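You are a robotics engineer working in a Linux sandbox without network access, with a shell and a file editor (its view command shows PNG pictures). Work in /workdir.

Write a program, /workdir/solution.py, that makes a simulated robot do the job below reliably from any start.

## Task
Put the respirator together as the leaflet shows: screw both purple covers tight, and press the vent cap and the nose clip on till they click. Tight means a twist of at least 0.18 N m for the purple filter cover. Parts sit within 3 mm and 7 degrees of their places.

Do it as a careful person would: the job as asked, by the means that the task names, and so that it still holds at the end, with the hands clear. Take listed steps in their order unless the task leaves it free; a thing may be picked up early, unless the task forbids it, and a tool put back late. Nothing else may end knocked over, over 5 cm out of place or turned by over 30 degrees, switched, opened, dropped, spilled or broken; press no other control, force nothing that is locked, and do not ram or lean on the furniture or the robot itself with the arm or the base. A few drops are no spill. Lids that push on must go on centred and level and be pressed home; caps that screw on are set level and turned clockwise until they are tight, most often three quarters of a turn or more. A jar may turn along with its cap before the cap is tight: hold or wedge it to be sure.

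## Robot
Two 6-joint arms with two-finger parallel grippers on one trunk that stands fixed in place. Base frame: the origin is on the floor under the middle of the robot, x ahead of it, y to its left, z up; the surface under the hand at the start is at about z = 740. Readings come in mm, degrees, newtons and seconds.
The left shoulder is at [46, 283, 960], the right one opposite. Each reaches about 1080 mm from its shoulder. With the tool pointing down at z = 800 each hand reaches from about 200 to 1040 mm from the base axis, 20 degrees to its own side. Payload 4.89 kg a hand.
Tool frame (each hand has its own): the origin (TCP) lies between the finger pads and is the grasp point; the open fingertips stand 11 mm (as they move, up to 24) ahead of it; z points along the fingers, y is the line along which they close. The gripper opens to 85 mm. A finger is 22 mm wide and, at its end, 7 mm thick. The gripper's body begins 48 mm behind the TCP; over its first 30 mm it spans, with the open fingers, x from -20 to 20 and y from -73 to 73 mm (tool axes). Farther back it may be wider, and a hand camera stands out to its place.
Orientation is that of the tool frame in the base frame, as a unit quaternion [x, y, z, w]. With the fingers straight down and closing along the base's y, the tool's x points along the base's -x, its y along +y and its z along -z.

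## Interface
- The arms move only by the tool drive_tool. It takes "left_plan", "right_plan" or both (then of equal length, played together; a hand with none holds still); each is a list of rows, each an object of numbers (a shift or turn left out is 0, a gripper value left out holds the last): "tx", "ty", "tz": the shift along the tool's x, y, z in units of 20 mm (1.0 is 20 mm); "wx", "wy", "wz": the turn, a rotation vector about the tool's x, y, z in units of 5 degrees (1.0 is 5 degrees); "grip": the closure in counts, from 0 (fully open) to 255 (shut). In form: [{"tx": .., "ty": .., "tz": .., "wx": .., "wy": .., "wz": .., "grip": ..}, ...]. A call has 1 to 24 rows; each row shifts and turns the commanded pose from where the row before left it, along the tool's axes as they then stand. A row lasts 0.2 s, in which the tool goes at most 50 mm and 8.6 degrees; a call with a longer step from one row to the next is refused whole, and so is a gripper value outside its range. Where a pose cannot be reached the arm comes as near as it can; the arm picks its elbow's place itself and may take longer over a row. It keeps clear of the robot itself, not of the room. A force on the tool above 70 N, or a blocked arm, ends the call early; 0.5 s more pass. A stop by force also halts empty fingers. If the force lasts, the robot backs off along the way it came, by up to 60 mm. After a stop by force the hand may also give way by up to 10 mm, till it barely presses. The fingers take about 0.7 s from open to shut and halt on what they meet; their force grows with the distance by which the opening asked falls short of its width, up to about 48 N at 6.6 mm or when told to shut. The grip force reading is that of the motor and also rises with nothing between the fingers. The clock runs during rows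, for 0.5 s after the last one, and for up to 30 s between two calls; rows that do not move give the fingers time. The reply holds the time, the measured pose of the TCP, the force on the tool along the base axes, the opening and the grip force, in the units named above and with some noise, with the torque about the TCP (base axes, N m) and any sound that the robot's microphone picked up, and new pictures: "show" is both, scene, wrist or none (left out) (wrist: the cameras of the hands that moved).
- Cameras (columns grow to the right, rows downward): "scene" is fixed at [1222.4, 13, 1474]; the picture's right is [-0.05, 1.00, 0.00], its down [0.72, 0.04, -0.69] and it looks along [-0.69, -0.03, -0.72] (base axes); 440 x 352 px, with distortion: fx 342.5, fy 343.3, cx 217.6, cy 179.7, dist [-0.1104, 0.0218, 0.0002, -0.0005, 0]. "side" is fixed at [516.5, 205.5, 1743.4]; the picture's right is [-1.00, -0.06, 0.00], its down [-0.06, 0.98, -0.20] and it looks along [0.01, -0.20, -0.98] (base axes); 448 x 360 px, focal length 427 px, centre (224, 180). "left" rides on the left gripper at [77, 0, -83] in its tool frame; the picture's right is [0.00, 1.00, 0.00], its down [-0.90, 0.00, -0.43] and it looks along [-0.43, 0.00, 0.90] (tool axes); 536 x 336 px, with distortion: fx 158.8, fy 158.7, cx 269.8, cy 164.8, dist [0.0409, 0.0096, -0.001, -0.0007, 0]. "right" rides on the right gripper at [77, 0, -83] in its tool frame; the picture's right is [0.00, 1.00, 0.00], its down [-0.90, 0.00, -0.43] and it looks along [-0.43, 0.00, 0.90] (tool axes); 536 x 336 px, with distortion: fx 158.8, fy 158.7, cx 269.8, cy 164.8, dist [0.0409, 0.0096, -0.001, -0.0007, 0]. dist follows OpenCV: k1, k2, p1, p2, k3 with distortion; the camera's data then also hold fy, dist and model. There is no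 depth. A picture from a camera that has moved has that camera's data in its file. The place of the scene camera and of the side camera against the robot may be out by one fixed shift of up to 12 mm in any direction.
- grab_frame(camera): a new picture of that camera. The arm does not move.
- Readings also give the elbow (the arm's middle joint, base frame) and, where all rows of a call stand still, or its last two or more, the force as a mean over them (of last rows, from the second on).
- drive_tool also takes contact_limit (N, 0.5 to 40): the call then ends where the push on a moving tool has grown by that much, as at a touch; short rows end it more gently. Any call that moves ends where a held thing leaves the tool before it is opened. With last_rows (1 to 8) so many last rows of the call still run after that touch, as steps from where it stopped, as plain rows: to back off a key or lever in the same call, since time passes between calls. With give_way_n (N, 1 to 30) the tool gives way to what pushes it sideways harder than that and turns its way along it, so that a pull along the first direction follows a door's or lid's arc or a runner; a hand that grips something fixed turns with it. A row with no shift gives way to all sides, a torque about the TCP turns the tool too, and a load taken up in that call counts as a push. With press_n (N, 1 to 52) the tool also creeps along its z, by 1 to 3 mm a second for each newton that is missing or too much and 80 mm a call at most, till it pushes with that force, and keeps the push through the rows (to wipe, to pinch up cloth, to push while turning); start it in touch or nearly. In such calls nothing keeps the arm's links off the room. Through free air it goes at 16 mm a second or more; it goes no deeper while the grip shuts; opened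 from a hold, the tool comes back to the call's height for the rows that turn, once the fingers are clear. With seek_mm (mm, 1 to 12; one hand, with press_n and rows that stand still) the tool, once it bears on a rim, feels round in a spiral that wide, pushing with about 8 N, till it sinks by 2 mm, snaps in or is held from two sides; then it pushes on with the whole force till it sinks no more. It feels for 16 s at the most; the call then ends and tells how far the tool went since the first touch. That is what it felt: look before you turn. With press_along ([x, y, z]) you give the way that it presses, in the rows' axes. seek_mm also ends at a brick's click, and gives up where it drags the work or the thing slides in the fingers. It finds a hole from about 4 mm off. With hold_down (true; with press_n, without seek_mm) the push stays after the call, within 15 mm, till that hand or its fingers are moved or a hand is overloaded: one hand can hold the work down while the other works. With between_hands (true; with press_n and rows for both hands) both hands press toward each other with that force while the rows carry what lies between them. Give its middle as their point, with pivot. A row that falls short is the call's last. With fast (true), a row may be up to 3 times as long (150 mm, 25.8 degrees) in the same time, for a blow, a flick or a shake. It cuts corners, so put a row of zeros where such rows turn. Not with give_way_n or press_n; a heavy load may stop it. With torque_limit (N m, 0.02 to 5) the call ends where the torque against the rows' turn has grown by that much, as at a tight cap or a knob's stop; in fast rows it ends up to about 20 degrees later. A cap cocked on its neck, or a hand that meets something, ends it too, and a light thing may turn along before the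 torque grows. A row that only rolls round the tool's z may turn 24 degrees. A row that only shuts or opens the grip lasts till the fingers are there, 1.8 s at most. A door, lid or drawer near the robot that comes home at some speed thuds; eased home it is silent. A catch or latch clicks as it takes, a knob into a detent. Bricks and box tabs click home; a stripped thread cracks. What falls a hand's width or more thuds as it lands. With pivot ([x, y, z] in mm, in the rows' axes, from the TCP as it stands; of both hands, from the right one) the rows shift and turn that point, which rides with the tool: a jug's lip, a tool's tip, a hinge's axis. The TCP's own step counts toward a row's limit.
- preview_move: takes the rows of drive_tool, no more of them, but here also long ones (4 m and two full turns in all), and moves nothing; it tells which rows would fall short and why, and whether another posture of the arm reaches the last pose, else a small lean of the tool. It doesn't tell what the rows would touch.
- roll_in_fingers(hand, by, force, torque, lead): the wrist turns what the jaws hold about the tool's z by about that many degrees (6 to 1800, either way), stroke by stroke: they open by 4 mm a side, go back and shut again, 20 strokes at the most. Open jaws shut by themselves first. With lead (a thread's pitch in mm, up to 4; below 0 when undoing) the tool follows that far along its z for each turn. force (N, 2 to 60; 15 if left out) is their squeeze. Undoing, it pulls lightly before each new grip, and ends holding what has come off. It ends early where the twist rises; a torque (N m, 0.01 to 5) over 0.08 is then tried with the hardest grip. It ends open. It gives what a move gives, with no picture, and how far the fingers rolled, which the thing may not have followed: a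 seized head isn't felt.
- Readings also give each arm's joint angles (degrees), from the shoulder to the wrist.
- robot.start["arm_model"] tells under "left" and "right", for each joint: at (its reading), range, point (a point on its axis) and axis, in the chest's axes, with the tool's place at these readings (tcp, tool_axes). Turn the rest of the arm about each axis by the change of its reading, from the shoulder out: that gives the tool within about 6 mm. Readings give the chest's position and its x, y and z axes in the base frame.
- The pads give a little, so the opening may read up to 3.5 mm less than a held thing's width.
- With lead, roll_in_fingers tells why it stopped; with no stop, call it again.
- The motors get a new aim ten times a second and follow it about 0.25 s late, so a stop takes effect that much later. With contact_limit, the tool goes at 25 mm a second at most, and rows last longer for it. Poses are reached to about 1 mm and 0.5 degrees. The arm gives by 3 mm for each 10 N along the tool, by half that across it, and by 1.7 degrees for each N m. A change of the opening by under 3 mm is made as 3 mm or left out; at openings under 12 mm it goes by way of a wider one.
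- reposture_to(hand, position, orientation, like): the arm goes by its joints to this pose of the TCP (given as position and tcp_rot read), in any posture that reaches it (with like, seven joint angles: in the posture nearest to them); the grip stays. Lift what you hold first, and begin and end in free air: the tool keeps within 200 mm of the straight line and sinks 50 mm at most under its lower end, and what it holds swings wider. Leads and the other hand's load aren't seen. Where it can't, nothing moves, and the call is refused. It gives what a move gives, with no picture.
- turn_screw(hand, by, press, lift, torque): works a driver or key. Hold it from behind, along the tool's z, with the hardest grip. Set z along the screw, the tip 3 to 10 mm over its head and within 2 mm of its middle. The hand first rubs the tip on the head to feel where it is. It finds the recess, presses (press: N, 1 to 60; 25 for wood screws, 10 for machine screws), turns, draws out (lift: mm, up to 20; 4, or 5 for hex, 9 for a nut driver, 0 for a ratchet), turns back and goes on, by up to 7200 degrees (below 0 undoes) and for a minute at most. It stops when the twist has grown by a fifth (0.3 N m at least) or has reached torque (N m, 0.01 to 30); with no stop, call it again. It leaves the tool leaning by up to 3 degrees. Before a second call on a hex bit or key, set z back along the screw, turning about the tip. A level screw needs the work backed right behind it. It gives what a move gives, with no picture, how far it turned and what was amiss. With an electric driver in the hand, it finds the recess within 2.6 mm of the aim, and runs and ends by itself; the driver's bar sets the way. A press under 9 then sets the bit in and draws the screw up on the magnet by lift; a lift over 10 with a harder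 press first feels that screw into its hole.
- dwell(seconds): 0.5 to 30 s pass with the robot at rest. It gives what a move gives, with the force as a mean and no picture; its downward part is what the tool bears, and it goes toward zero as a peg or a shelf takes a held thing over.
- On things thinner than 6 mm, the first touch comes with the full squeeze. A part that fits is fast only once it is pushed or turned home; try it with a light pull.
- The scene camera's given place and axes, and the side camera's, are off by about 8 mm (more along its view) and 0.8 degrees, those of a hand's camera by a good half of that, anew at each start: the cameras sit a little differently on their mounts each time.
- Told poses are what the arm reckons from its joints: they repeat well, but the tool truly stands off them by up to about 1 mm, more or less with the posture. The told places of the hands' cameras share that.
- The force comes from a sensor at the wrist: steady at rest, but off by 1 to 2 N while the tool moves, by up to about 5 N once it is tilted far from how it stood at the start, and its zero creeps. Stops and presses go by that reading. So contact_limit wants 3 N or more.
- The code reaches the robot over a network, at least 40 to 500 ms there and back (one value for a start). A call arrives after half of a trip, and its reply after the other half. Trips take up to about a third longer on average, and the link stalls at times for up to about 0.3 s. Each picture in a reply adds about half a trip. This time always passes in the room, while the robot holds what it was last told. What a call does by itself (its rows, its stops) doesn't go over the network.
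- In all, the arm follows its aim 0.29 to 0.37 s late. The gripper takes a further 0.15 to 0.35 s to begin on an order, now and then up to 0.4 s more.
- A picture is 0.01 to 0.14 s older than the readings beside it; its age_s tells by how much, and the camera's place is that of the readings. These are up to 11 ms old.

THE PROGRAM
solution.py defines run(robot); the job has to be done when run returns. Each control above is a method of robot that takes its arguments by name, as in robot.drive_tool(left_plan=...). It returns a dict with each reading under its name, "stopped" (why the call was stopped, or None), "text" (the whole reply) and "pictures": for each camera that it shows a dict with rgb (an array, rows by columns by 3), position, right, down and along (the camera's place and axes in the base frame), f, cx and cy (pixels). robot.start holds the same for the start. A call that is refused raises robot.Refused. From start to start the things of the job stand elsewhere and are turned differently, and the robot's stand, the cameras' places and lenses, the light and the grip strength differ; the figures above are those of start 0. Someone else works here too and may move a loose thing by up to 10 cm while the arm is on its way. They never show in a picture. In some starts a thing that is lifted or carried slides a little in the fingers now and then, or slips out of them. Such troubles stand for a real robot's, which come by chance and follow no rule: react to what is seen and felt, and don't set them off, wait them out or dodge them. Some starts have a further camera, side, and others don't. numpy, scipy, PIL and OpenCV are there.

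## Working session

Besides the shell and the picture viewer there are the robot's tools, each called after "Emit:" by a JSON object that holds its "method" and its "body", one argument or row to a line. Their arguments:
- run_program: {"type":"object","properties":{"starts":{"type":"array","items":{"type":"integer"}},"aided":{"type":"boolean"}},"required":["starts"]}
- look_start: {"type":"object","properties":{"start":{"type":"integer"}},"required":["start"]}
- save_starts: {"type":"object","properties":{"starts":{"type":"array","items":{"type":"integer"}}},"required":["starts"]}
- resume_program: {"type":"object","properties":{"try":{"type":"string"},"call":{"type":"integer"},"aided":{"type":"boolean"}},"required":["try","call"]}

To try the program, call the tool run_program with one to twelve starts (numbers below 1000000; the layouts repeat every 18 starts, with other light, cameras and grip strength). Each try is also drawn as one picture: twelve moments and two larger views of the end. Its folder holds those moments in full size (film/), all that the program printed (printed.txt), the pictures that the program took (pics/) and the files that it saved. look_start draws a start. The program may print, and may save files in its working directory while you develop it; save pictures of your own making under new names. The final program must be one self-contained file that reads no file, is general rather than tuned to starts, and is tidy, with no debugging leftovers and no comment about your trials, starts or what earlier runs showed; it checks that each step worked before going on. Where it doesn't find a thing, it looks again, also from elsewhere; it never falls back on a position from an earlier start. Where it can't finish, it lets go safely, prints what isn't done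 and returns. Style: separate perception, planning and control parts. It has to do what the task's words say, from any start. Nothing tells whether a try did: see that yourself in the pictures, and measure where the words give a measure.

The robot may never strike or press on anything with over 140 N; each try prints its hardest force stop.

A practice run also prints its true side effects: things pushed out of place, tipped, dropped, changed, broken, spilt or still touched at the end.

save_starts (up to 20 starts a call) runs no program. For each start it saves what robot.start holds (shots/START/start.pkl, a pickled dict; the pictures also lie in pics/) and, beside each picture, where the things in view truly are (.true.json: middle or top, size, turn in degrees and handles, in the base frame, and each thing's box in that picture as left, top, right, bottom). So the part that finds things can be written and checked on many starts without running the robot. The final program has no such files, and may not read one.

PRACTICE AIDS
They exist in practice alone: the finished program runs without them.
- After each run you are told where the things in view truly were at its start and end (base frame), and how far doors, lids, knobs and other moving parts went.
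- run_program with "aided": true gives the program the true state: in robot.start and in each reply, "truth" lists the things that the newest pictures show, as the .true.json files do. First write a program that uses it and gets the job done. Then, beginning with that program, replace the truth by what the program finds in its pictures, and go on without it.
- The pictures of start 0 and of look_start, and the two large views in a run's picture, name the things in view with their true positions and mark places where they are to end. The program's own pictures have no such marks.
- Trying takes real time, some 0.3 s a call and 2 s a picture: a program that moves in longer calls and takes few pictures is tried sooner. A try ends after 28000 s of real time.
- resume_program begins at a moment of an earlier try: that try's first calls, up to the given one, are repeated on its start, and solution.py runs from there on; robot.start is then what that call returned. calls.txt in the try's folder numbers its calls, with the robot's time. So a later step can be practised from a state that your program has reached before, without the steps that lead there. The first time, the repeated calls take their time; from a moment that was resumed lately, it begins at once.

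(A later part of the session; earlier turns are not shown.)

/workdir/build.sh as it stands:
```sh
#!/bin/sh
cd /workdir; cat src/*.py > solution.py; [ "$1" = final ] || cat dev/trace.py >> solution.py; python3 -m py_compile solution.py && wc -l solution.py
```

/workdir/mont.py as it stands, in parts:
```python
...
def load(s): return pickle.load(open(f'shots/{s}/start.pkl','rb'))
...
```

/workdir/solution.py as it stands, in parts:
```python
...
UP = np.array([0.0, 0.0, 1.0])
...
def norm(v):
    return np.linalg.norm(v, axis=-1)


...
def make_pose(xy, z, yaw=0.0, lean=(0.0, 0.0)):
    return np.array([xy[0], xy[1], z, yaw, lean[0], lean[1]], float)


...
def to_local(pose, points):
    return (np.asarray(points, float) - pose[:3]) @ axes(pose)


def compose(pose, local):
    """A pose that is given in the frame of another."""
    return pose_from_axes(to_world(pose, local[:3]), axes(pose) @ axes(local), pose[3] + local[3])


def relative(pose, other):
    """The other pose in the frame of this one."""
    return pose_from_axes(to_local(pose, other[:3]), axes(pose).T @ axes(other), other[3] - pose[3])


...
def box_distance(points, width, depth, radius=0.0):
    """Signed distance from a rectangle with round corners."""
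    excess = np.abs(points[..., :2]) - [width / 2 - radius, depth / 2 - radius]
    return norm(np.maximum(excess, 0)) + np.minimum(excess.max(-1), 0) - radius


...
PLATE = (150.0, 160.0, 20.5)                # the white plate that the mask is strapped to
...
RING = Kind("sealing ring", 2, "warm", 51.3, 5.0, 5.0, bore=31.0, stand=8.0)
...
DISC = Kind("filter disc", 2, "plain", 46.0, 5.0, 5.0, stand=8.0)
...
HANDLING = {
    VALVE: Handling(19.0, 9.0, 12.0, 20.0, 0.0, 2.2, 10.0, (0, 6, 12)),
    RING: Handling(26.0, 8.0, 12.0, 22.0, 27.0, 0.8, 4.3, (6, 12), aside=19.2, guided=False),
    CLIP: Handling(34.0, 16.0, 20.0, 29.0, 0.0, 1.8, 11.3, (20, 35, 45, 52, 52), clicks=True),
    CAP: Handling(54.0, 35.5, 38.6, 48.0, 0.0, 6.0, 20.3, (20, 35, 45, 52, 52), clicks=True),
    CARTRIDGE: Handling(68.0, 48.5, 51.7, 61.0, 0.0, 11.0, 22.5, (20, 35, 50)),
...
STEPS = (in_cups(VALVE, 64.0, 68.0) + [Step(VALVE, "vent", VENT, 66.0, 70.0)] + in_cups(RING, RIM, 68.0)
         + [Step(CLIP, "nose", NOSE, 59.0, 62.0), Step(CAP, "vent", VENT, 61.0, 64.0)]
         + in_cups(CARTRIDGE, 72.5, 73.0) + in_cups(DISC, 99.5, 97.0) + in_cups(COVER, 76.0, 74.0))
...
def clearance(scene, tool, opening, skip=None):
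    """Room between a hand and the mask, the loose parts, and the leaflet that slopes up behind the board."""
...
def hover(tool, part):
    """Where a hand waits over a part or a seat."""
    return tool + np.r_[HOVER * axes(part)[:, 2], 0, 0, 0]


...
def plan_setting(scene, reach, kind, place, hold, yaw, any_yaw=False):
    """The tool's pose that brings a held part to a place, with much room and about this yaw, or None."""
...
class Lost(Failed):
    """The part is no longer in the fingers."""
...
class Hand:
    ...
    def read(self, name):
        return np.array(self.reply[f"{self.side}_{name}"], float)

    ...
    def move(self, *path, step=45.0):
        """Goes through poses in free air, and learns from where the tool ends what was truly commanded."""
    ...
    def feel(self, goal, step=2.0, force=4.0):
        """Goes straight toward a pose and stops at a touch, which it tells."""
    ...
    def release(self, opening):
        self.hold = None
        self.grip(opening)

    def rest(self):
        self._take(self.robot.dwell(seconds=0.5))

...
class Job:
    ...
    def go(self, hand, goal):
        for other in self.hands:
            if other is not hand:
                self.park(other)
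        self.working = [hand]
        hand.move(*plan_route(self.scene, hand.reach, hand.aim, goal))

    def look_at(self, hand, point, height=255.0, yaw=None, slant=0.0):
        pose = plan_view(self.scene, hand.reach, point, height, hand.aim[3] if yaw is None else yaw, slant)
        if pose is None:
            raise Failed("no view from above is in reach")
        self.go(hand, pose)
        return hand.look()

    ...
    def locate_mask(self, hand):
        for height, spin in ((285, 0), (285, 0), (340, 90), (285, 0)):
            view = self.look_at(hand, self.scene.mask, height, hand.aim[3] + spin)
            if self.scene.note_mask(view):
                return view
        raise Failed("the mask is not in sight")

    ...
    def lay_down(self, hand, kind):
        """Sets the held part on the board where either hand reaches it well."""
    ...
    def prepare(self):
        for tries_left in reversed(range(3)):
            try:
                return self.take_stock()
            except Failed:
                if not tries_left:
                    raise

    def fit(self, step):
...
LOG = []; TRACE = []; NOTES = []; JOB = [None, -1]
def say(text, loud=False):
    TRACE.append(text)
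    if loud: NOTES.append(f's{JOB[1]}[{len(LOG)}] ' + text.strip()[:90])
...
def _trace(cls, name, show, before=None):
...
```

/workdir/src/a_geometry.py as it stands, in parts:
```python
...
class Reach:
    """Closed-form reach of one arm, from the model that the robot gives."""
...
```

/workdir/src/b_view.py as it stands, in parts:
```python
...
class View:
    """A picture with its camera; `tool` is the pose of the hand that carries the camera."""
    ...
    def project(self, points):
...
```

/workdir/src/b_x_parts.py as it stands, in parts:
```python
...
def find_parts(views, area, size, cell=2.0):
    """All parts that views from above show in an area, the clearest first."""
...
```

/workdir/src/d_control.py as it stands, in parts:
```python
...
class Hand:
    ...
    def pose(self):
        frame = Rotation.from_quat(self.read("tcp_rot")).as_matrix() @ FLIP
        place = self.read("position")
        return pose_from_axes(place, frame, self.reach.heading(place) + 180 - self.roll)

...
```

```bash
cd /workdir && cat > dev/x_lean.py <<'E'

import random
OUT = []; STATE = dict(n=0, tries=0)
class Done(Exception): pass
def _near(job, hand, kind):
    word = 'orange' if kind is RING else 'white'
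    ts = {tuple(t['centre']): t for cam in (hand.side, 'scene') for t in job.robot.grab_frame(camera=cam)['truth'] if t['name'].startswith(word)}
    loc = {tuple(np.round(to_local(job.scene.mask, c))): t['tilt'] for c, t in ts.items()}
    return ' '.join('%.0f,%.0f,%.0f' % c + f'/{t}' for c, t in loc.items() if box_distance(np.array(c), *PLATE) < 38 and c[2] < 100)
def _drop(self, hand, step):
    scene = self.scene
    self.locate_mask(hand)
    for _ in range(3000):
        p = np.array([random.uniform(-100, 100), random.uniform(-105, 105), 0])
        d = box_distance(p, *PLATE)
        if not 2 < d < 15: continue
        if any(norm(p[:2] - (x, y)) < r + step.kind.radius + 1 and z < 60 for x, y, z, r in scene.discs): continue
        place = compose(scene.mask, make_pose(p[:2], 24))
        if any(norm((q.pose - place)[:2]) < q.kind.radius + step.kind.radius for q in scene.parts): continue
        tool = plan_setting(scene, hand.reach, step.kind, place, hand.hold, hand.aim[3])
        if tool is not None and clearance(scene, tool, HANDLING[step.kind].wide) > 3: break
    else: raise Done('no place')
    self.go(hand, hover(tool, place)); hand.feel(tool, step=5.0)
    hand.release(HANDLING[step.kind].wide); hand.move(hover(tool, place)); hand.rest()
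    self.look_at(hand, place, 285)
    OUT.append('\n' + step.kind.name[-4] + ':' + _near(self, hand, step.kind)); say(OUT[-1])
    STATE['dropped'] = True
    raise Lost('dropped')
def _set_on(self, hand, step):
    if STATE.get('dropped'):
        self.locate_mask(hand)
        left = _near(self, hand, step.kind)
        OUT.append('LEFT ' + left if left else 'ok'); STATE['dropped'] = False
        self.lay_down(hand, step.kind)
        raise Done('left' if left else '')
    _drop(self, hand, step)
Job.set_on = _set_on
_rec0 = Job.recover
def _rec1(self, step, trouble):
    if str(trouble) != 'dropped': OUT.append('!' + str(trouble)[4:26] + ' ' + _near(self, self.working[0], step.kind)); say(OUT[-1])
    return _rec0(self, step, trouble)
Job.recover = _rec1
_close0 = Job.close_on
def _close1(self, hand, part, tool, hold):
    say(f'close_on [{len(LOG)}] pose {relative(self.scene.mask, part.pose)} tool {relative(self.scene.mask, tool)} hold {hold} room {clearance(self.scene, tool, HANDLING[part.kind].wide, part):.1f}')
    return _close0(self, hand, part, tool, hold)
Job.close_on = _close1
_trace(Hand, 'grips', lambda h, r, *a: '' if r else f'   grips {r} w={h.opening} g={h.read("grip_force")} at {h.pose} F {h.read("ft_force")}')
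_trace(Hand, 'feel', lambda h, r, g, **k: f'      touch {(h.pose - g)[:3]} F {h.read("ft_force")}' if r and h.hold is None else '')
_trace(Job, 'search_mask', lambda j, r, h, s: OUT.append('S' + ('cup' if r else '+' if any(p.astray for p in j.scene.parts) else '-')) or f'search {r} ' + ' '.join(str(relative(j.scene.mask, p.pose)) for p in j.scene.parts if p.astray))
def run(robot):
    global TRIES
    TRIES = 6
    job = Job(robot)
    try:
        job.prepare()
        for n in range(8):
            kind = DISC if n % 4 == 3 else RING
            try: job.fit(next(s for s in STEPS if s.kind is kind))
            except Done as e:
                if str(e): OUT.append(str(e)); break
    except Failed as e: OUT.append('GAVE UP')
    except Exception: say(traceback.format_exc()); print(traceback.format_exc()[-500:])
    print(' '.join(OUT)[:1200])
    open('trace.txt', 'w').write('\n'.join(TRACE) + '\n')
    pickle.dump(dict(start=dict(robot.start), log=LOG[20:]), open('data.pkl', 'wb'))
E
./build.sh; cat dev/x_lean.py >> solution.py; python3 -m py_compile solution.py
```

```text
1507 solution.py
```

Emit:
{"method": "run_program", "body": {
  "starts": [3007,3013,2004,4003,4006,4009],
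  "aided": true
}}

```text
start 3007: the program ran to its end; ended at 356 s after 206 calls; force stops 0; side effects: none; picture: runs/047_start3007/film.png
truly, at the start (base frame, mm): respirator mask middle [783.0, -42.0, 789.0], turned -115.0 degrees; blue valve disc middle [895.0, 31.0, 754.0], turned -107.0 degrees; blue valve disc middle [454.0, -58.0, 751.0], turned 72.0 degrees; blue valve disc middle [438.0, -153.0, 754.0], turned -154.0 degrees; orange sealing ring middle [755.0, 136.0, 759.0], turned -135.0 degrees; grey filter cartridge middle [639.0, -165.0, 762.0], turned -119.0 degrees; white filter disc middle [851.0, 175.0, 759.0], turned -135.0 degrees; orange sealing ring middle [543.0, -76.0, 759.0], turned -135.0 degrees; grey filter cartridge middle [710.0, -229.0, 762.0], turned 120.0 degrees; white filter disc middle [504.0, -172.0, 759.0], turned -135.0 degrees; purple filter cover middle [890.0, 259.0, 769.0], turned 175.0 degrees; purple filter cover middle [550.0, -320.0, 769.0], turned 10.0 degrees; silver vent cap middle [1018.0, 54.0, 759.0], turned -17.0 degrees; yellow nose clip middle [651.0, 47.0, 755.0], turned -62.0 degrees; leaflet middle [906.0, -268.0, 873.0], turned -134.0 degrees; teal project board middle [716.0, -37.0, 748.0], turned -135.0 degrees
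truly, at the end (base frame, mm): respirator mask middle [783.0, -42.0, 789.0], turned -115.0 degrees; blue valve disc middle [895.0, 31.0, 754.0], turned -107.0 degrees; blue valve disc middle [454.0, -58.0, 751.0], turned 72.0 degrees; blue valve disc middle [438.0, -153.0, 754.0], turned -154.0 degrees; orange sealing ring middle [880.0, -7.0, 766.0], turned 86.0 degrees; grey filter cartridge middle [639.0, -165.0, 762.0], turned -119.0 degrees; white filter disc middle [851.0, 175.0, 759.0], turned -135.0 degrees; orange sealing ring middle [543.0, -76.0, 759.0], turned -135.0 degrees; grey filter cartridge middle [710.0, -229.0, 762.0], turned 120.0 degrees; white filter disc middle [504.0, -172.0, 759.0], turned -135.0 degrees; purple filter cover middle [890.0, 259.0, 769.0], turned 175.0 degrees; purple filter cover middle [550.0, -320.0, 769.0], turned 10.0 degrees; silver vent cap middle [1018.0, 54.0, 759.0], turned -17.0 degrees; yellow nose clip middle [651.0, 47.0, 755.0], turned -62.0 degrees; teal project board middle [716.0, -37.0, 748.0], turned -135.0 degrees; leaflet middle [906.0, -268.0, 873.0], turned -134.0 degrees

r:-73,74,17/36 S+ !sealing ring can't be  -72,74,17/36 S+ !sealing ring can't be  -72,73,17/36 S+ !sealing ring can't be  -72,74,17/36 S+ !sealing ring can't be  -72,74,17/36 S+ !sealing ring can't be  -72,74,17/36 GAVE UP

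start 3013: the program ran to its end; ended at 466 s after 330 calls; force stops 0; side effects: none; picture: runs/047_start3013/film.png
truly, at the start (base frame, mm): respirator mask middle [681.0, -2.0, 789.0], turned -135.0 degrees; blue valve disc middle [900.0, 237.0, 754.0], turned 41.0 degrees; blue valve disc middle [392.0, -28.0, 754.0], turned -59.0 degrees; blue valve disc middle [539.0, 98.0, 754.0], turned 49.0 degrees; orange sealing ring middle [684.0, 206.0, 759.0], turned -135.0 degrees; grey filter cartridge middle [748.0, 156.0, 762.0], turned 162.0 degrees; white filter disc middle [780.0, 245.0, 759.0], turned -135.0 degrees; orange sealing ring middle [472.0, -6.0, 759.0], turned -135.0 degrees; grey filter cartridge middle [472.0, -239.0, 762.0], turned -146.0 degrees; white filter disc middle [433.0, -101.0, 759.0], turned -135.0 degrees; purple filter cover middle [595.0, 128.0, 769.0], turned -142.0 degrees; purple filter cover middle [382.0, -165.0, 769.0], turned 49.0 degrees; silver vent cap middle [710.0, 296.0, 759.0], turned 133.0 degrees; yellow nose clip middle [598.0, -191.0, 755.0], turned -20.0 degrees; teal project board middle [646.0, 33.0, 748.0], turned -135.0 degrees; leaflet middle [853.0, -197.0, 873.0], turned -132.0 degrees
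truly, at the end (base frame, mm): respirator mask middle [681.0, -2.0, 789.0], turned -135.0 degrees; blue valve disc middle [900.0, 237.0, 754.0], turned 41.0 degrees; blue valve disc middle [392.0, -28.0, 754.0], turned -59.0 degrees; blue valve disc middle [539.0, 98.0, 754.0], turned 49.0 degrees; orange sealing ring middle [537.0, -116.0, 751.0], turned -134.0 degrees; grey filter cartridge middle [748.0, 156.0, 762.0], turned 162.0 degrees; white filter disc middle [780.0, 245.0, 759.0], turned -135.0 degrees; orange sealing ring middle [537.0, -113.0, 756.0], turned -14.0 degrees; grey filter cartridge middle [472.0, -239.0, 762.0], turned -146.0 degrees; white filter disc middle [433.0, -101.0, 759.0], turned -135.0 degrees; purple filter cover middle [595.0, 128.0, 769.0], turned -142.0 degrees; purple filter cover middle [382.0, -165.0, 769.0], turned 49.0 degrees; silver vent cap middle [710.0, 296.0, 759.0], turned 133.0 degrees; yellow nose clip middle [598.0, -191.0, 755.0], turned -20.0 degrees; teal project board middle [646.0, 33.0, 748.0], turned -135.0 degrees; leaflet middle [853.0, -197.0, 873.0], turned -132.0 degrees

r:70,-89,15/30 S+ ok !fingers did not close   !fingers did not close   !fingers did not close   !part left the fingers  S- !fingers did not close   !fingers did not close   GAVE UP

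start 2004: the program ran to its end; ended at 475 s after 336 calls; force stops 0; side effects: none; picture: runs/047_start2004/film.png
truly, at the start (base frame, mm): respirator mask middle [725.0, -64.0, 789.0], turned 50.0 degrees; blue valve disc middle [831.0, 306.0, 754.0], turned -111.0 degrees; blue valve disc middle [542.0, 16.0, 754.0], turned 120.0 degrees; blue valve disc middle [651.0, 109.0, 754.0], turned 66.0 degrees; orange sealing ring middle [720.0, 171.0, 759.0], turned -135.0 degrees; grey filter cartridge middle [901.0, 221.0, 762.0], turned 39.0 degrees; white filter disc middle [815.0, 210.0, 759.0], turned -135.0 degrees; orange sealing ring middle [508.0, -41.0, 759.0], turned -135.0 degrees; grey filter cartridge middle [832.0, 72.0, 762.0], turned 172.0 degrees; white filter disc middle [469.0, -136.0, 759.0], turned -135.0 degrees; purple filter cover middle [972.0, 90.0, 769.0], turned 164.0 degrees; purple filter cover middle [507.0, -264.0, 769.0], turned -153.0 degrees; silver vent cap middle [766.0, 255.0, 759.0], turned 26.0 degrees; yellow nose clip middle [404.0, -184.0, 755.0], turned 130.0 degrees; teal project board middle [681.0, -2.0, 748.0], turned -135.0 degrees; leaflet middle [894.0, -234.0, 873.0], turned -132.0 degrees
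truly, at the end (base frame, mm): respirator mask middle [725.0, -64.0, 789.0], turned 50.0 degrees; blue valve disc middle [831.0, 306.0, 754.0], turned -111.0 degrees; blue valve disc middle [542.0, 16.0, 754.0], turned 120.0 degrees; blue valve disc middle [651.0, 109.0, 754.0], turned 66.0 degrees; orange sealing ring middle [720.0, 37.0, 766.0], turned -158.0 degrees; grey filter cartridge middle [901.0, 221.0, 762.0], turned 39.0 degrees; white filter disc middle [815.0, 210.0, 759.0], turned -135.0 degrees; orange sealing ring middle [596.0, -176.0, 751.0], turned 23.0 degrees; grey filter cartridge middle [832.0, 72.0, 762.0], turned 172.0 degrees; white filter disc middle [469.0, -136.0, 759.0], turned -135.0 degrees; purple filter cover middle [972.0, 90.0, 769.0], turned 164.0 degrees; purple filter cover middle [507.0, -264.0, 769.0], turned -153.0 degrees; silver vent cap middle [766.0, 255.0, 759.0], turned 26.0 degrees; yellow nose clip middle [404.0, -184.0, 755.0], turned 130.0 degrees; teal project board middle [681.0, -2.0, 748.0], turned -135.0 degrees; leaflet middle [894.0, -234.0, 873.0], turned -132.0 degrees

r:-83,-75,15/31 S+ ok !fingers met something   
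r:76,70,17/35 S+ !fingers did not close  75,69,17/37 S+ !fingers met something  75,69,17/37 S+ !fingers met something  75,69,17/37 S+ !fingers met something  74,69,17/37 GAVE UP

start 4003: the program ran to its end; ended at 901 s after 570 calls; force stops 0; side effects: none; picture: runs/047_start4003/film.png
truly, at the start (base frame, mm): respirator mask middle [681.0, -2.0, 789.0], turned -135.0 degrees; blue valve disc middle [900.0, 237.0, 754.0], turned 41.0 degrees; blue valve disc middle [392.0, -28.0, 754.0], turned -59.0 degrees; blue valve disc middle [539.0, 98.0, 754.0], turned 49.0 degrees; orange sealing ring middle [684.0, 206.0, 759.0], turned -135.0 degrees; grey filter cartridge middle [748.0, 156.0, 762.0], turned 162.0 degrees; white filter disc middle [780.0, 245.0, 759.0], turned -135.0 degrees; orange sealing ring middle [472.0, -6.0, 759.0], turned -135.0 degrees; grey filter cartridge middle [472.0, -239.0, 762.0], turned -146.0 degrees; white filter disc middle [433.0, -101.0, 759.0], turned -135.0 degrees; purple filter cover middle [595.0, 128.0, 769.0], turned -142.0 degrees; purple filter cover middle [382.0, -165.0, 769.0], turned 49.0 degrees; silver vent cap middle [710.0, 296.0, 759.0], turned 133.0 degrees; yellow nose clip middle [598.0, -191.0, 755.0], turned -20.0 degrees; teal project board middle [646.0, 33.0, 748.0], turned -135.0 degrees; leaflet middle [853.0, -197.0, 873.0], turned -132.0 degrees
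truly, at the end (base frame, mm): respirator mask middle [681.0, -2.0, 789.0], turned -135.0 degrees; blue valve disc middle [900.0, 237.0, 754.0], turned 41.0 degrees; blue valve disc middle [392.0, -28.0, 754.0], turned -59.0 degrees; blue valve disc middle [539.0, 98.0, 754.0], turned 49.0 degrees; orange sealing ring middle [539.0, -110.0, 751.0], turned -133.0 degrees; grey filter cartridge middle [748.0, 156.0, 762.0], turned 162.0 degrees; white filter disc middle [780.0, 245.0, 759.0], turned -135.0 degrees; orange sealing ring middle [500.0, -82.0, 754.0], turned -53.0 degrees; grey filter cartridge middle [472.0, -239.0, 762.0], turned -146.0 degrees; white filter disc middle [582.0, 28.0, 764.0], turned -140.0 degrees; purple filter cover middle [595.0, 128.0, 769.0], turned -142.0 degrees; purple filter cover middle [382.0, -165.0, 769.0], turned 49.0 degrees; silver vent cap middle [710.0, 296.0, 759.0], turned 133.0 degrees; yellow nose clip middle [598.0, -191.0, 755.0], turned -20.0 degrees; teal project board middle [646.0, 33.0, 748.0], turned -135.0 degrees; leaflet middle [854.0, -199.0, 873.0], turned -132.0 degrees

r:-34,89,16/35 S+ ok 
r:86,71,15/30 S+ ok 
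r:78,81,15/30 S+ ok 
d:51,-92,15/36 !filter disc is not on  51,-92,15/36 !filter disc is not on  51,-92,15/36 !filter disc is not on  51,-92,15/36 !filter disc is not on  51,-92,15/36 !filter disc is not on  51,-92,15/36 GAVE UP

start 4006: the program ran to its end; ended at 863 s after 536 calls; force stops 0; side effects: none; picture: runs/047_start4006/film.png
truly, at the start (base frame, mm): respirator mask middle [716.0, -37.0, 789.0], turned -135.0 degrees; blue valve disc middle [433.0, -63.0, 754.0], turned 96.0 degrees; blue valve disc middle [635.0, -256.0, 754.0], turned 48.0 degrees; blue valve disc middle [565.0, 125.0, 751.0], turned 63.0 degrees; orange sealing ring middle [720.0, 171.0, 759.0], turned -135.0 degrees; grey filter cartridge middle [660.0, 110.0, 762.0], turned -175.0 degrees; white filter disc middle [815.0, 210.0, 759.0], turned -135.0 degrees; orange sealing ring middle [508.0, -41.0, 759.0], turned -135.0 degrees; grey filter cartridge middle [658.0, -170.0, 762.0], turned 33.0 degrees; white filter disc middle [469.0, -136.0, 759.0], turned -135.0 degrees; purple filter cover middle [983.0, 170.0, 769.0], turned -108.0 degrees; purple filter cover middle [477.0, -237.0, 769.0], turned -53.0 degrees; silver vent cap middle [769.0, 99.0, 759.0], turned 94.0 degrees; yellow nose clip middle [538.0, -156.0, 755.0], turned -13.0 degrees; teal project board middle [681.0, -2.0, 748.0], turned -135.0 degrees; leaflet middle [857.0, -256.0, 873.0], turned -137.0 degrees
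truly, at the end (base frame, mm): respirator mask middle [716.0, -37.0, 789.0], turned -135.0 degrees; blue valve disc middle [433.0, -63.0, 754.0], turned 96.0 degrees; blue valve disc middle [635.0, -256.0, 754.0], turned 48.0 degrees; blue valve disc middle [565.0, 125.0, 751.0], turned 64.0 degrees; orange sealing ring middle [720.0, 171.0, 759.0], turned -135.0 degrees; grey filter cartridge middle [660.0, 110.0, 762.0], turned -175.0 degrees; white filter disc middle [815.0, 210.0, 759.0], turned -135.0 degrees; orange sealing ring middle [385.0, -156.0, 751.0], turned -168.0 degrees; grey filter cartridge middle [658.0, -170.0, 762.0], turned 34.0 degrees; white filter disc middle [617.0, -7.0, 764.0], turned -146.0 degrees; purple filter cover middle [983.0, 170.0, 769.0], turned -108.0 degrees; purple filter cover middle [477.0, -237.0, 769.0], turned -52.0 degrees; silver vent cap middle [769.0, 99.0, 759.0], turned 94.0 degrees; yellow nose clip middle [538.0, -156.0, 755.0], turned -13.0 degrees; teal project board middle [681.0, -2.0, 748.0], turned -135.0 degrees; leaflet middle [860.0, -263.0, 873.0], turned -135.0 degrees

r:46,84,19/42 S+ ok 
r:-61,93,15/29 S+ ok 
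r:82,-74,15/30 S+ ok 
d:48,-93,15/36 !filter disc is not on  48,-92,15/36 !filter disc is not on  48,-92,15/36 !filter disc is not on  48,-93,15/36 !filter disc is not on  47,-93,15/36 !filter disc is not on  48,-92,15/36 GAVE UP

start 4009: the program ran to its end; ended at 793 s after 418 calls; force stops 0; side effects: respirator leaflet is still touched; picture: runs/047_start4009/film.png
truly, at the start (base frame, mm): respirator mask middle [678.0, 103.0, 789.0], turned 135.0 degrees; blue valve disc middle [836.0, 255.0, 754.0], turned 73.0 degrees; blue valve disc middle [648.0, -44.0, 754.0], turned 96.0 degrees; blue valve disc middle [360.0, -8.0, 754.0], turned -164.0 degrees; orange sealing ring middle [684.0, 277.0, 759.0], turned -135.0 degrees; grey filter cartridge middle [504.0, 163.0, 762.0], turned -92.0 degrees; white filter disc middle [780.0, 316.0, 759.0], turned -135.0 degrees; orange sealing ring middle [472.0, 65.0, 759.0], turned -135.0 degrees; grey filter cartridge middle [445.0, -165.0, 762.0], turned -114.0 degrees; white filter disc middle [433.0, -30.0, 759.0], turned -135.0 degrees; purple filter cover middle [945.0, 197.0, 769.0], turned 100.0 degrees; purple filter cover middle [517.0, -73.0, 769.0], turned 52.0 degrees; silver vent cap middle [644.0, 230.0, 759.0], turned -123.0 degrees; yellow nose clip middle [600.0, -6.0, 755.0], turned -168.0 degrees; leaflet middle [837.0, -117.0, 873.0], turned -141.0 degrees; teal project board middle [646.0, 104.0, 748.0], turned -135.0 degrees
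truly, at the end (base frame, mm): respirator mask middle [678.0, 103.0, 789.0], turned 135.0 degrees; blue valve disc middle [836.0, 255.0, 754.0], turned 73.0 degrees; blue valve disc middle [647.0, -43.0, 754.0], turned 96.0 degrees; blue valve disc middle [359.0, -7.0, 754.0], turned -164.0 degrees; orange sealing ring middle [684.0, 278.0, 759.0], turned -135.0 degrees; grey filter cartridge middle [504.0, 164.0, 762.0], turned -92.0 degrees; white filter disc middle [780.0, 316.0, 759.0], turned -135.0 degrees; orange sealing ring middle [693.0, 2.0, 765.0], turned -144.0 degrees; grey filter cartridge middle [445.0, -165.0, 762.0], turned -114.0 degrees; white filter disc middle [433.0, -30.0, 759.0], turned -135.0 degrees; purple filter cover middle [944.0, 197.0, 769.0], turned 100.0 degrees; purple filter cover middle [516.0, -72.0, 769.0], turned 52.0 degrees; silver vent cap middle [644.0, 230.0, 759.0], turned -123.0 degrees; yellow nose clip middle [600.0, -6.0, 755.0], turned -168.0 degrees; leaflet middle [832.0, -143.0, 873.0], turned -149.0 degrees; teal project board middle [645.0, 104.0, 748.0], turned -135.0 degrees

r:-43,-94,15/30 S+ ok 
r:-53,90,16/33 S+ ok 
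r:-83,60,16/34 S+ !arm fell short -82,60,16/34 S+ !fingers met something  -83,60,16/34 S+ !fingers met something  -83,59,16/34 S+ !fingers met something  -83,60,16/34 S+ !fingers met something  -82,60,16/34 GAVE UP
```

```bash
cd /workdir && sed -n 1,40p runs/047_start3013/trace.txt | cut -c1-210; echo ======; tail -n 32 runs/047_start4009/trace.txt | cut -c1-210; echo =====; grep close_on runs/047_start4006/trace.txt runs/047_start4003/trace.txt | grep -v " 0\.  *0\. *\] tool" | cut -c1-230
```

```text
calibrated left [ -1.9  -6.  -18.7  -0.1   0.4  -0.2] mask [680.6  -2.6 749.  225.1   0.    0. ]
calibrated right [ 0.6  4.8 -5.6 -0.2 -0.1  0.5] mask [681.3  -1.7 749.  225.2   0.    0. ]
stock filtcove:1.00 valvdisc:1.00 valvdisc:1.00 sealring:1.00 filtcart:1.00 sealring:0.99 filtcart:0.99 valvdisc:0.98 filtdisc:0.98 filtdisc:0.98 noseclip:0.97 filtcove:0.93 ventcap:0.54
close_on [30] pose [ 149.3 -145.3    8.    -0.2   -0.    -0. ] tool [ 134.6 -157.6   33.   129.8   -0.    -0. ] hold [ 0.  19.2 25.   0.   0.   0. ] room 46.8
[30] t=160 pick sealing ring right at [474.1  13.4 832.3 355.1  -0.   -0. ] hold [ 0.1 19.2 25.2  0.   0.   0. ] w=12.0 g=12.5
      feel False [ 0.5  0.3 -0.1] F [-0.2 -0.2  0.5]

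r:70,-89,15/30
  !attempt: Lost dropped
search False [  69.7  -87.4   12.8 -225.2  -14.2   24. ]
   tried seat, fast False
close_on [38] pose [  69.7  -87.4   12.8 -225.2  -14.2   24. ] tool [ 92.2 -87.7  34.9 -59.4 -14.2  24. ] hold [ 0.  19.2 25.   0.   0.   0. ] room 2.2
      touch [-1.1 -0.1  1.5] F [ 0.1 -0.4  1.5]
[38] t=221 pick sealing ring left at [531.    0.1 828.2 165.7  26.9  -6.8] hold [-0.1 19.2 20.8  0.   0.   0. ] w=12.0 g=14.6
      feel False [0.3 0.1 0.3] F [-0.3 -0.3 -0.2]
      feel True [0.2 0.2 7.4] F [-0.2 -0.4  0. ]
   laid at [ 535.9 -116.5  749.   165.     0.     0. ]
close_on [44] pose [-149.2 -144.1    8.    -0.2   -0.    -0. ] tool [-165.8 -134.4   33.    59.8   -0.    -0. ] hold [ 0.  19.2 25.   0.   0.   0. ] room 23.8
[44] t=280 pick sealing ring left at [702.7 210.8 832.  284.8   0.1  -0.1] hold [ 0.  19.2 25.5  0.   0.   0. ] w=12.0 g=11.3
      feel False [ 0.3 -0.2  0.2] F [ 0.4 -0.6 -0.3]
      feel True [ 0.  -0.3  3.9] F [ 0.1 -0.2  0. ]
   laid at [ 535.9 -116.5  749.   285.     0.     0. ]
  !attempt: Done 
close_on [48] pose [182.2 -21.4   8.   60.   -0.   -0. ] tool [196.9  -9.1  33.  -50.   -0.   -0. ] hold [ 0.  19.2 25.   0.   0.   0. ] room 35.0
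   grips False w=9.2 g=0.3 at [ 535.1 -135.1  782.9  175.4    0.     0.2] F [-1.2 -0.3  3.4]
  !pick: Failed the fingers did not close on the sealing ring
!fingers did not close  
close_on [52] pose [181.3 -21.8   8.   60.   -0.   -0. ] tool [196.   -9.5  33.  -50.   -0.   -0. ] hold [ 0.  19.2 25.   0.   0.   0. ] room 34.9
   grips False w=8.4 g=0.1 at [ 535.5 -134.5  782.9  175.    -0.4   -0.2] F [-1.2 -0.2  3.3]
  !pick: Failed the fingers did not close on the sealing ring
!fingers did not close  
close_on [54] pose [180.6 -21.7   8.   60.   -0.   -0. ] tool [195.3  -9.3  33.  -50.   -0.   -0. ] hold [ 0.  19.2 25.   0.   0.   0. ] room 34.5
   grips False w=8.4 g=0.0 at [ 535.4 -133.8  782.8  175.    -0.1   -0.2] F [-0.9  0.2  2.9]
  !pick: Failed the fingers did not close on the sealing ring
!fingers did not close  
close_on [56] pose [180.6 -21.9   8.   60.   -0.   -0. ] tool [195.3  -9.6  33.  -50.   -0.   -0. ] hold [ 0.  19.2 25.   0.   0.   0. ] room 34.7
     * 396.2 [] the held thing left the tool; the commanded pose is now the at [535.6, -133.9, 782.9]
  !pick: Lost the part left the fingers
!part left the fingers 
search False 
======
     * 602.7 [] the arm was blocked (forearm on something outside); the com at [708.2, -44.1, 842.0]
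      touch [ 19.7 -21.5  53.3] F [-1.2 -0.8 -1.8]
  !pick: Failed the arm fell short
!arm fell short -82,60,16/34
search False [ -81.7   59.2   13.9 -134.7   33.8   -4.4]
   tried seat, fast False
close_on [72] pose [ -81.7   59.2   13.9 -134.7   33.8   -4.4] tool [-93.   80.1  34.6  -7.4  33.8  -4.4] hold [ 0.  19.2 25.   0.   0.   0. ] room 2.9
     * 648.2 [] the arm was blocked (forearm on something outside); the com at [709.2, -43.8, 839.0]
      touch [ 20.4 -21.2  50.4] F [-0.8 -1.1 -1.4]
  !pick: Failed the fingers met something over the sealing ring
!fingers met something  -83,60,16/34
search False [ -81.5   59.2   14.3 -134.6   33.8   -5.3]
   tried seat, fast False
close_on [79] pose [ -81.5   59.2   14.3 -134.6   33.8   -5.3] tool [-92.4  80.4  34.9  -8.9  33.8  -5.3] hold [ 0.  19.2 25.   0.   0.   0. ] room 3.3
     * 694.4 [] the arm was blocked (forearm on something outside); the com at [709.4, -45.0, 838.1]
      touch [ 21.5 -22.4  49.2] F [-1.4 -0.6 -1.7]
  !pick: Failed the fingers met something over the sealing ring
!fingers met something  -83,59,16/34
search False [ -81.6   59.5   14.2 -134.6   33.8   -4.7]
   tried seat, fast False
close_on [86] pose [ -81.6   59.5   14.2 -134.6   33.8   -4.7] tool [-92.8  80.4  34.9  -8.   33.8  -4.7] hold [ 0.  19.2 25.   0.   0.   0. ] room 3.2
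     * 741.8 [] the arm was blocked (forearm on something outside); the com at [709.5, -44.9, 840.3]
      touch [ 21.3 -22.4  51.4] F [-1.3 -0.4 -1.6]
  !pick: Failed the fingers met something over the sealing ring
!fingers met something  -83,60,16/34
search False [ -81.5   59.5   14.3 -134.6   33.9   -4.8]
   tried seat, fast False
close_on [93] pose [ -81.5   59.5   14.3 -134.6   33.9   -4.8] tool [-92.8  80.5  34.9  -8.1  33.9  -4.8] hold [ 0.  19.2 25.   0.   0.   0. ] room 3.3
     * 788.9 [] the arm was blocked (forearm on something outside); the com at [709.4, -45.0, 840.2]
      touch [ 21.3 -22.6  51.3] F [-0.7 -1.  -1.6]
  !pick: Failed the fingers met something over the sealing ring
!fingers met something  -82,60,16/34
=====
runs/047_start4006/trace.txt:close_on [30] pose [ 149.  -145.3    8.    -0.2   -0.    -0. ] tool [ 134.3 -157.6   33.   129.8   -0.    -0. ] hold [ 0.  19.2 25.   0.   0.   0. ] room 42.8
runs/047_start4006/trace.txt:close_on [38] pose [  46.2   83.    16.7 -225.3   -1.6  -41.5] tool [ 66.   96.2  40.  -92.3  -1.2 -29.5] hold [  5.   19.2  26.8   0.  -12.    0. ] room 3.7
runs/047_start4006/trace.txt:close_on [40] pose [ 314.8 -156.4    0.   -90.3   -0.    -0. ] tool [ 334.  -156.4   25.   -90.3   -0.    -0. ] hold [ 0.  19.2 25.   0.   0.   0. ] room 36.2
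runs/047_start4006/trace.txt:close_on [43] pose [ 316.9 -152.3    0.   -90.2   -0.    -0. ] tool [ 336.1 -152.3   25.   -90.2   -0.    -0. ] hold [ 0.  19.2 25.   0.   0.   0. ] room 36.0
runs/047_start4006/trace.txt:close_on [51] pose [ -60.9   91.3   12.9 -225.3    6.9  -28.2] tool [-44.2 104.2  38.7 -76.2   4.  -16.5] hold [  5.   19.2  26.8   0.  -12.    0. ] room 3.0
runs/047_start4006/trace.txt:close_on [53] pose [ 317.5 -151.2    0.   -75.3   -0.    -0. ] tool [ 335.6 -144.7   25.   -70.3   -0.    -0. ] hold [ 0.  19.2 25.   0.   0.   0. ] room 35.7
runs/047_start4006/trace.txt:close_on [56] pose [ 316.6 -152.7    0.   -75.2   -0.    -0. ] tool [ 335.5 -149.4   25.   -80.2   -0.    -0. ] hold [ 0.  19.2 25.   0.   0.   0. ] room 35.3
runs/047_start4006/trace.txt:close_on [64] pose [  82.2  -72.    12.  -225.2  -27.2   12.8] tool [101.7 -59.9  33.6 -25.1 -27.2  12.8] hold [ 0.  19.2 25.   0.   0.   0. ] room 0.9
runs/047_start4006/trace.txt:close_on [66] pose [ 314.  -157.5    0.   -30.2   -0.    -0. ] tool [ 323.7 -140.9   25.   -30.2   -0.    -0. ] hold [ 0.  19.2 25.   0.   0.   0. ] room 30.8
runs/047_start4006/trace.txt:close_on [69] pose [ 244.8 -106.1    8.    -0.2   -0.    -0. ] tool [ 244.8 -106.1   25.6  -30.2   -0.    -0. ] hold [ 0.   0.  17.6  0.   0.   0. ] room 11.0
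runs/047_start4006/trace.txt:close_on [74] pose [38.6 -1.  97.   0.  -0.  -0. ] tool [ 38.6  -1.  119.6 -45.   -0.   -0. ] hold [ 0.   0.  22.6  0.   0.   0. ] room 20.8
runs/047_start4006/trace.txt:close_on [78] pose [38.7 -0.9 97.   0.  -0.  -0. ] tool [ 38.7  -0.9 119.6 -45.   -0.   -0. ] hold [ 0.   0.  22.6  0.   0.   0. ] room 20.8
runs/047_start4006/trace.txt:close_on [82] pose [38.8 -1.  97.   0.  -0.  -0. ] tool [ 38.8  -1.  119.6 -45.   -0.   -0. ] hold [ 0.   0.  22.6  0.   0.   0. ] room 20.8
runs/047_start4006/trace.txt:close_on [86] pose [38.8 -1.  97.   0.  -0.  -0. ] tool [ 38.8  -1.  119.6 -45.   -0.   -0. ] hold [ 0.   0.  22.6  0.   0.   0. ] room 20.8
runs/047_start4006/trace.txt:close_on [90] pose [38.8 -0.9 97.   0.  -0.  -0. ] tool [ 38.8  -0.9 119.6 -45.   -0.   -0. ] hold [ 0.   0.  22.6  0.   0.   0. ] room 20.8
runs/047_start4003/trace.txt:close_on [30] pose [ 149.6 -145.1    8.     0.1   -0.    -0. ] tool [ 134.9 -157.5   33.   130.1   -0.    -0. ] hold [ 0.  19.2 25.   0.   0.   0. ] room 46.7
runs/047_start4003/trace.txt:close_on [38] pose [ -36.1   88.6   14.2 -225.     0.1  -34.8] tool [-16.9 100.9  37.7 -89.9   0.1 -26.8] hold [ 3.4 19.2 26.3  0.  -8.   0. ] room 3.3
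runs/047_start4003/trace.txt:close_on [40] pose [178.3 -27.1   0.  -90.   -0.   -0. ] tool [197.5 -27.1  25.  -90.   -0.   -0. ] hold [ 0.  19.2 25.   0.   0.   0. ] room 36.7
runs/047_start4003/trace.txt:close_on [43] pose [178.5 -26.    0.  -89.9  -0.   -0. ] tool [197.7 -25.9  25.  -89.9  -0.   -0. ] hold [ 0.  19.2 25.   0.   0.   0. ] room 37.7
runs/047_start4003/trace.txt:close_on [51] pose [  83.6   72.6   11.8 -225.1  -27.6  -11.5] tool [ 102.5   59.7   33.5 -157.3  -27.6  -11.5] hold [ 0.  19.2 25.   0.   0.   0. ] room 2.5
runs/047_start4003/trace.txt:close_on [55] pose [ 231.1   10.     0.  -150.1   -0.    -0. ] tool [245.8  22.3  25.  -50.1  -0.   -0. ] hold [ 0.  19.2 25.   0.   0.   0. ] room 12.0
runs/047_start4003/trace.txt:close_on [59] pose [179.  -25.9   0.  -44.9  -0.   -0. ] tool [193.7 -13.5  25.  -49.9  -0.   -0. ] hold [ 0.  19.2 25.   0.   0.   0. ] room 33.2
runs/047_start4003/trace.txt:close_on [67] pose [  75.7   81.5   12.  -225.   -21.8  -21.6] tool [  98.3   76.9   33.5 -135.2  -21.8  -21.6] hold [ 0.  19.2 25.   0.   0.   0. ] room 1.3
runs/047_start4003/trace.txt:close_on [75] pose [-148.  -145.2    8.     0.    -0.    -0. ] tool [-133.3 -132.8   33.   -50.    -0.    -0. ] hold [ 0.  19.2 25.   0.   0.   0. ] room 27.2
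runs/047_start4003/trace.txt:close_on [78] pose [ 243.2 -104.7    8.     0.1   -0.    -0. ] tool [ 243.2 -104.7   25.6  -39.9   -0.    -0. ] hold [ 0.   0.  17.6  0.   0.   0. ] room 9.8
runs/047_start4003/trace.txt:close_on [83] pose [40.1 -2.  97.   0.  -0.  -0. ] tool [ 40.1  -2.  119.6 -45.   -0.   -0. ] hold [ 0.   0.  22.6  0.   0.   0. ] room 20.8
runs/047_start4003/trace.txt:close_on [87] pose [40.2 -2.1 97.   0.  -0.  -0. ] tool [ 40.2  -2.1 119.6 -45.   -0.   -0. ] hold [ 0.   0.  22.6  0.   0.   0. ] room 20.8
runs/047_start4003/trace.txt:close_on [91] pose [40.1 -1.8 97.   0.  -0.  -0. ] tool [ 40.1  -1.8 119.6 -45.   -0.   -0. ] hold [ 0.   0.  22.6  0.   0.   0. ] room 20.8
runs/047_start4003/trace.txt:close_on [95] pose [40.1 -1.7 97.   0.  -0.  -0. ] tool [ 40.1  -1.7 119.6 -45.   -0.   -0. ] hold [ 0.   0.  22.6  0.   0.   0. ] room 20.8
runs/047_start4003/trace.txt:close_on [99] pose [40.2 -1.9 97.   0.  -0.  -0. ] tool [ 40.2  -1.9 119.6 -45.   -0.   -0. ] hold [ 0.   0.  22.6  0.   0.   0. ] room 20.8
```

```bash
cd /workdir && sed -n 15,162p src/a_geometry.py
```

```text
from scipy.spatial.transform import Rotation

# ======================================================================================
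# Geometry
# ======================================================================================

UP = np.array([0.0, 0.0, 1.0])
FLIP = np.diag([1.0, -1.0, -1.0])
CAMERA = np.array([77.0, 0.0, -83.0])       # a hand's camera, in the tool frame
TABLE = 740.0


def norm(v):
    return np.linalg.norm(v, axis=-1)


def unit(v):
    return v / np.maximum(norm(v), 1e-9)[..., None]


def wrap(angle, period=360.0):
    return (angle + period / 2) % period - period / 2


def bearing(angle):
    return np.array([np.cos(np.radians(angle)), np.sin(np.radians(angle))])


def turn(degrees):
    return Rotation.from_rotvec(np.radians(degrees)).as_matrix()


def make_pose(xy, z, yaw=0.0, lean=(0.0, 0.0)):
    return np.array([xy[0], xy[1], z, yaw, lean[0], lean[1]], float)


def raised(pose, height):
    return pose + [0, 0, height, 0, 0, 0]


def axes(pose):
    """Axes of a thing at this pose; its z points up."""
    return turn([pose[5], -pose[4], 0]) @ turn([0, 0, pose[3]])


def tool_axes(pose):
    """Axes of a tool at this pose; its z points down and its camera lies toward the yaw."""
    return axes(pose) @ FLIP


def pose_from_axes(place, frame, near_yaw=0.0):
    lean = -unit(frame[:2, 2]) * np.degrees(np.arccos(np.clip(frame[2, 2], -1, 1)))
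    level = turn([lean[1], -lean[0], 0]).T @ frame
    yaw = np.degrees(np.arctan2(level[1, 0], level[0, 0]))
    return np.r_[place, near_yaw + wrap(yaw - near_yaw), lean]


def to_world(pose, points):
    return np.asarray(points, float) @ axes(pose).T + pose[:3]


def to_local(pose, points):
    return (np.asarray(points, float) - pose[:3]) @ axes(pose)


def compose(pose, local):
    """A pose that is given in the frame of another."""
    return pose_from_axes(to_world(pose, local[:3]), axes(pose) @ axes(local), pose[3] + local[3])


def relative(pose, other):
    """The other pose in the frame of this one."""
    return pose_from_axes(to_local(pose, other[:3]), axes(pose).T @ axes(other), other[3] - pose[3])


def turned_to(pose, yaw):
    return np.r_[pose[:3], yaw, pose[4:]]


def circle(radius, z, count=60):
    """Points of a circle and their outward normals."""
    out = np.c_[bearing(np.arange(count) * 360 / count).T, np.zeros(count)]
    return out * radius + z * UP, out


def rounded(width, depth, radius, z, step=3.0):
    """Points of a rectangle with round corners and their outward normals."""
    points, normals = [], []
    for side in range(4):
        a, b = (width / 2, depth / 2) if side % 2 == 0 else (depth / 2, width / 2)
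        count = max(1, round(2 * (b - radius) / step))
        along = ((np.arange(count) + 0.5) / count * 2 - 1) * (b - radius)
        bend = max(2, round(radius * np.pi / 2 / step))
        arc = np.c_[bearing((np.arange(bend) + 0.5) * 90 / bend).T, np.zeros(bend)]
        frame = turn([0, 0, 90 * side]).T
        points += [np.c_[np.full(count, a), along, np.full(count, z)] @ frame,
                   (arc * radius + [a - radius, b - radius, z]) @ frame]
        normals += [np.tile(frame[0], (count, 1)), arc @ frame]
    return np.vstack(points), np.vstack(normals)


def tip_ahead(opening):
    """How far the fingertips stand ahead of the TCP."""
    return np.interp(opening, [0, 18.4, 32.4, 45.4, 58.3, 72.4, 85.3], [24.2, 24.2, 23.4, 21.9, 19.3, 15.6, 11.0])


class Reach:
    """Closed-form reach of one arm, from the model that the robot gives."""

    def __init__(self, start, side):
        model = start["arm_model"][side]
        chest, origin = np.array(start["chest axes"]).T, np.array(start["chest position"])
        point, axis = np.array(model["point"]) @ chest.T + origin, np.array(model["axis"]) @ chest.T
        across = axis[1]
        self.base = np.r_[point[0, :2], point[1, 2]]
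        self.span = sum(norm(np.cross(point[b] - point[a], across)) for a, b in ((1, 3), (3, 4)))
        self.offset = (point[6] - point[0]) @ across
        self.link = abs((point[6] - point[5]) @ axis[5])
        self.tool = abs((chest @ model["tcp"] + origin - point[5]) @ axis[6])
        self.roll_limit = model["range"][6][1]
        self.roll_sense = np.sign((chest @ model["tcp"] + origin - point[5]) @ axis[6])

    def _wrist(self, pose):
        down = tool_axes(pose)[:, 2]
        wrist = pose[:3] - self.tool * down - self.base
        heading = np.degrees(np.arctan2(wrist[1], wrist[0]) - np.arcsin(np.clip(self.offset / norm(wrist[:2]), -1, 1)))
        across = np.r_[bearing(heading + 90), 0]
        return wrist - self.link * unit(np.cross(down, across)) - self.offset * across, heading

    def heading(self, xy):
        """Bearing along which the arm stretches to this place."""
        return self._wrist(make_pose(xy, TABLE))[1]

    def roll(self, pose):
        """Angle of the last joint, clockwise from above."""
        return self._wrist(pose)[1] + 180 - pose[3]

    def yaws(self, xy, through, step):
        """The yaws, `step` apart and passing through a given one, that the wrist's range holds at this place."""
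        middle = self.heading(xy) + 180
        return middle + wrap(through + np.arange(0, 360, step) - middle)

    def slack(self, pose):
        """Length that the arm has to spare at this pose; far below zero where the wrist can't roll so far."""
        if abs(self.roll(pose)) > self.roll_limit - 9:
            return -999.0
        return self.span - norm(self._wrist(pose)[0])
```

```bash
cd /workdir && cat > /tmp/t.py <<'E'
import sys,pickle,numpy as np
sys.path.insert(0,'/workdir')
src=''.join(open(f'/workdir/src/{n}').read() for n in sorted(__import__('os').listdir('/workdir/src')) if n.endswith('.py'))
import types; S=types.ModuleType('S'); sys.modules['S']=S; exec(src,S.__dict__)
np.set_printoptions(suppress=True,precision=2)
d=pickle.load(open('runs/047_start3013/data.pkl','rb'))
r=S.Reach(d['start'],'left'); print(r.tool,r.link,r.offset,r.roll_limit)
from PIL import Image
ims=[]
for i in range(17,23):
    e=d['log'][i]; v=S.View(e['pic'],e['mount'],e['pose'])
    aim=S.make_pose((535.9,-116.5),749,165)
    print(i,e['tag'],e['side'],e['pose'],v.eye,e['opening'],[(p.kind.name,p.pose[:2],round(p.score,2)) for p in S.find_parts([v],aim,(120,120))], v.project(np.array([[535.9,-116.5,754]])))
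    ims.append(Image.fromarray(e['pic']['rgb']))
W=Image.new('RGB',(536*2,336*2))
for k,im in enumerate(ims[1:5]): W.paste(im,(536*(k%2),336*(k//2)))
W.save('view/a.png')
E
python3 /tmp/t.py
```

```text
241.98942 99.99336000000001 -134.05982999999998 175.0
17 approach left [530.2    0.1  827.1  165.68  26.93  -6.65] [413.83  27.44 866.58] 25.6 [] [[175.25 165.92]]
18 confirm right [ 605.2  -117.3   920.7   179.66   -0.46    0.12] [ 531.15 -115.61 1011.41] 25.6 [] [[268.74  92.81]]
19 confirm right [525.5  -52.2  966.2  279.66   0.16   0.01] [ 537.98 -125.53 1056.02] 25.6 [] [[269.83  93.93]]
20 confirm left [569.5   10.2  919.6  180.23  -0.12   0.23] [ 482.36    7.52 1009.91] 25.2 [] [[188.85 124.95]]
21 confirm left [489.8   75.9  966.3  279.98  -0.01   0.16] [ 507.22  -10.47 1056.86] 25.2 [] [[261.66  -6.32]]
22 confirm left [673.8  273.3  921.1  279.98  -0.01   0.16] [ 690.92  186.93 1011.26] 25.2 [] [[ 678.58 -543.01]]
```

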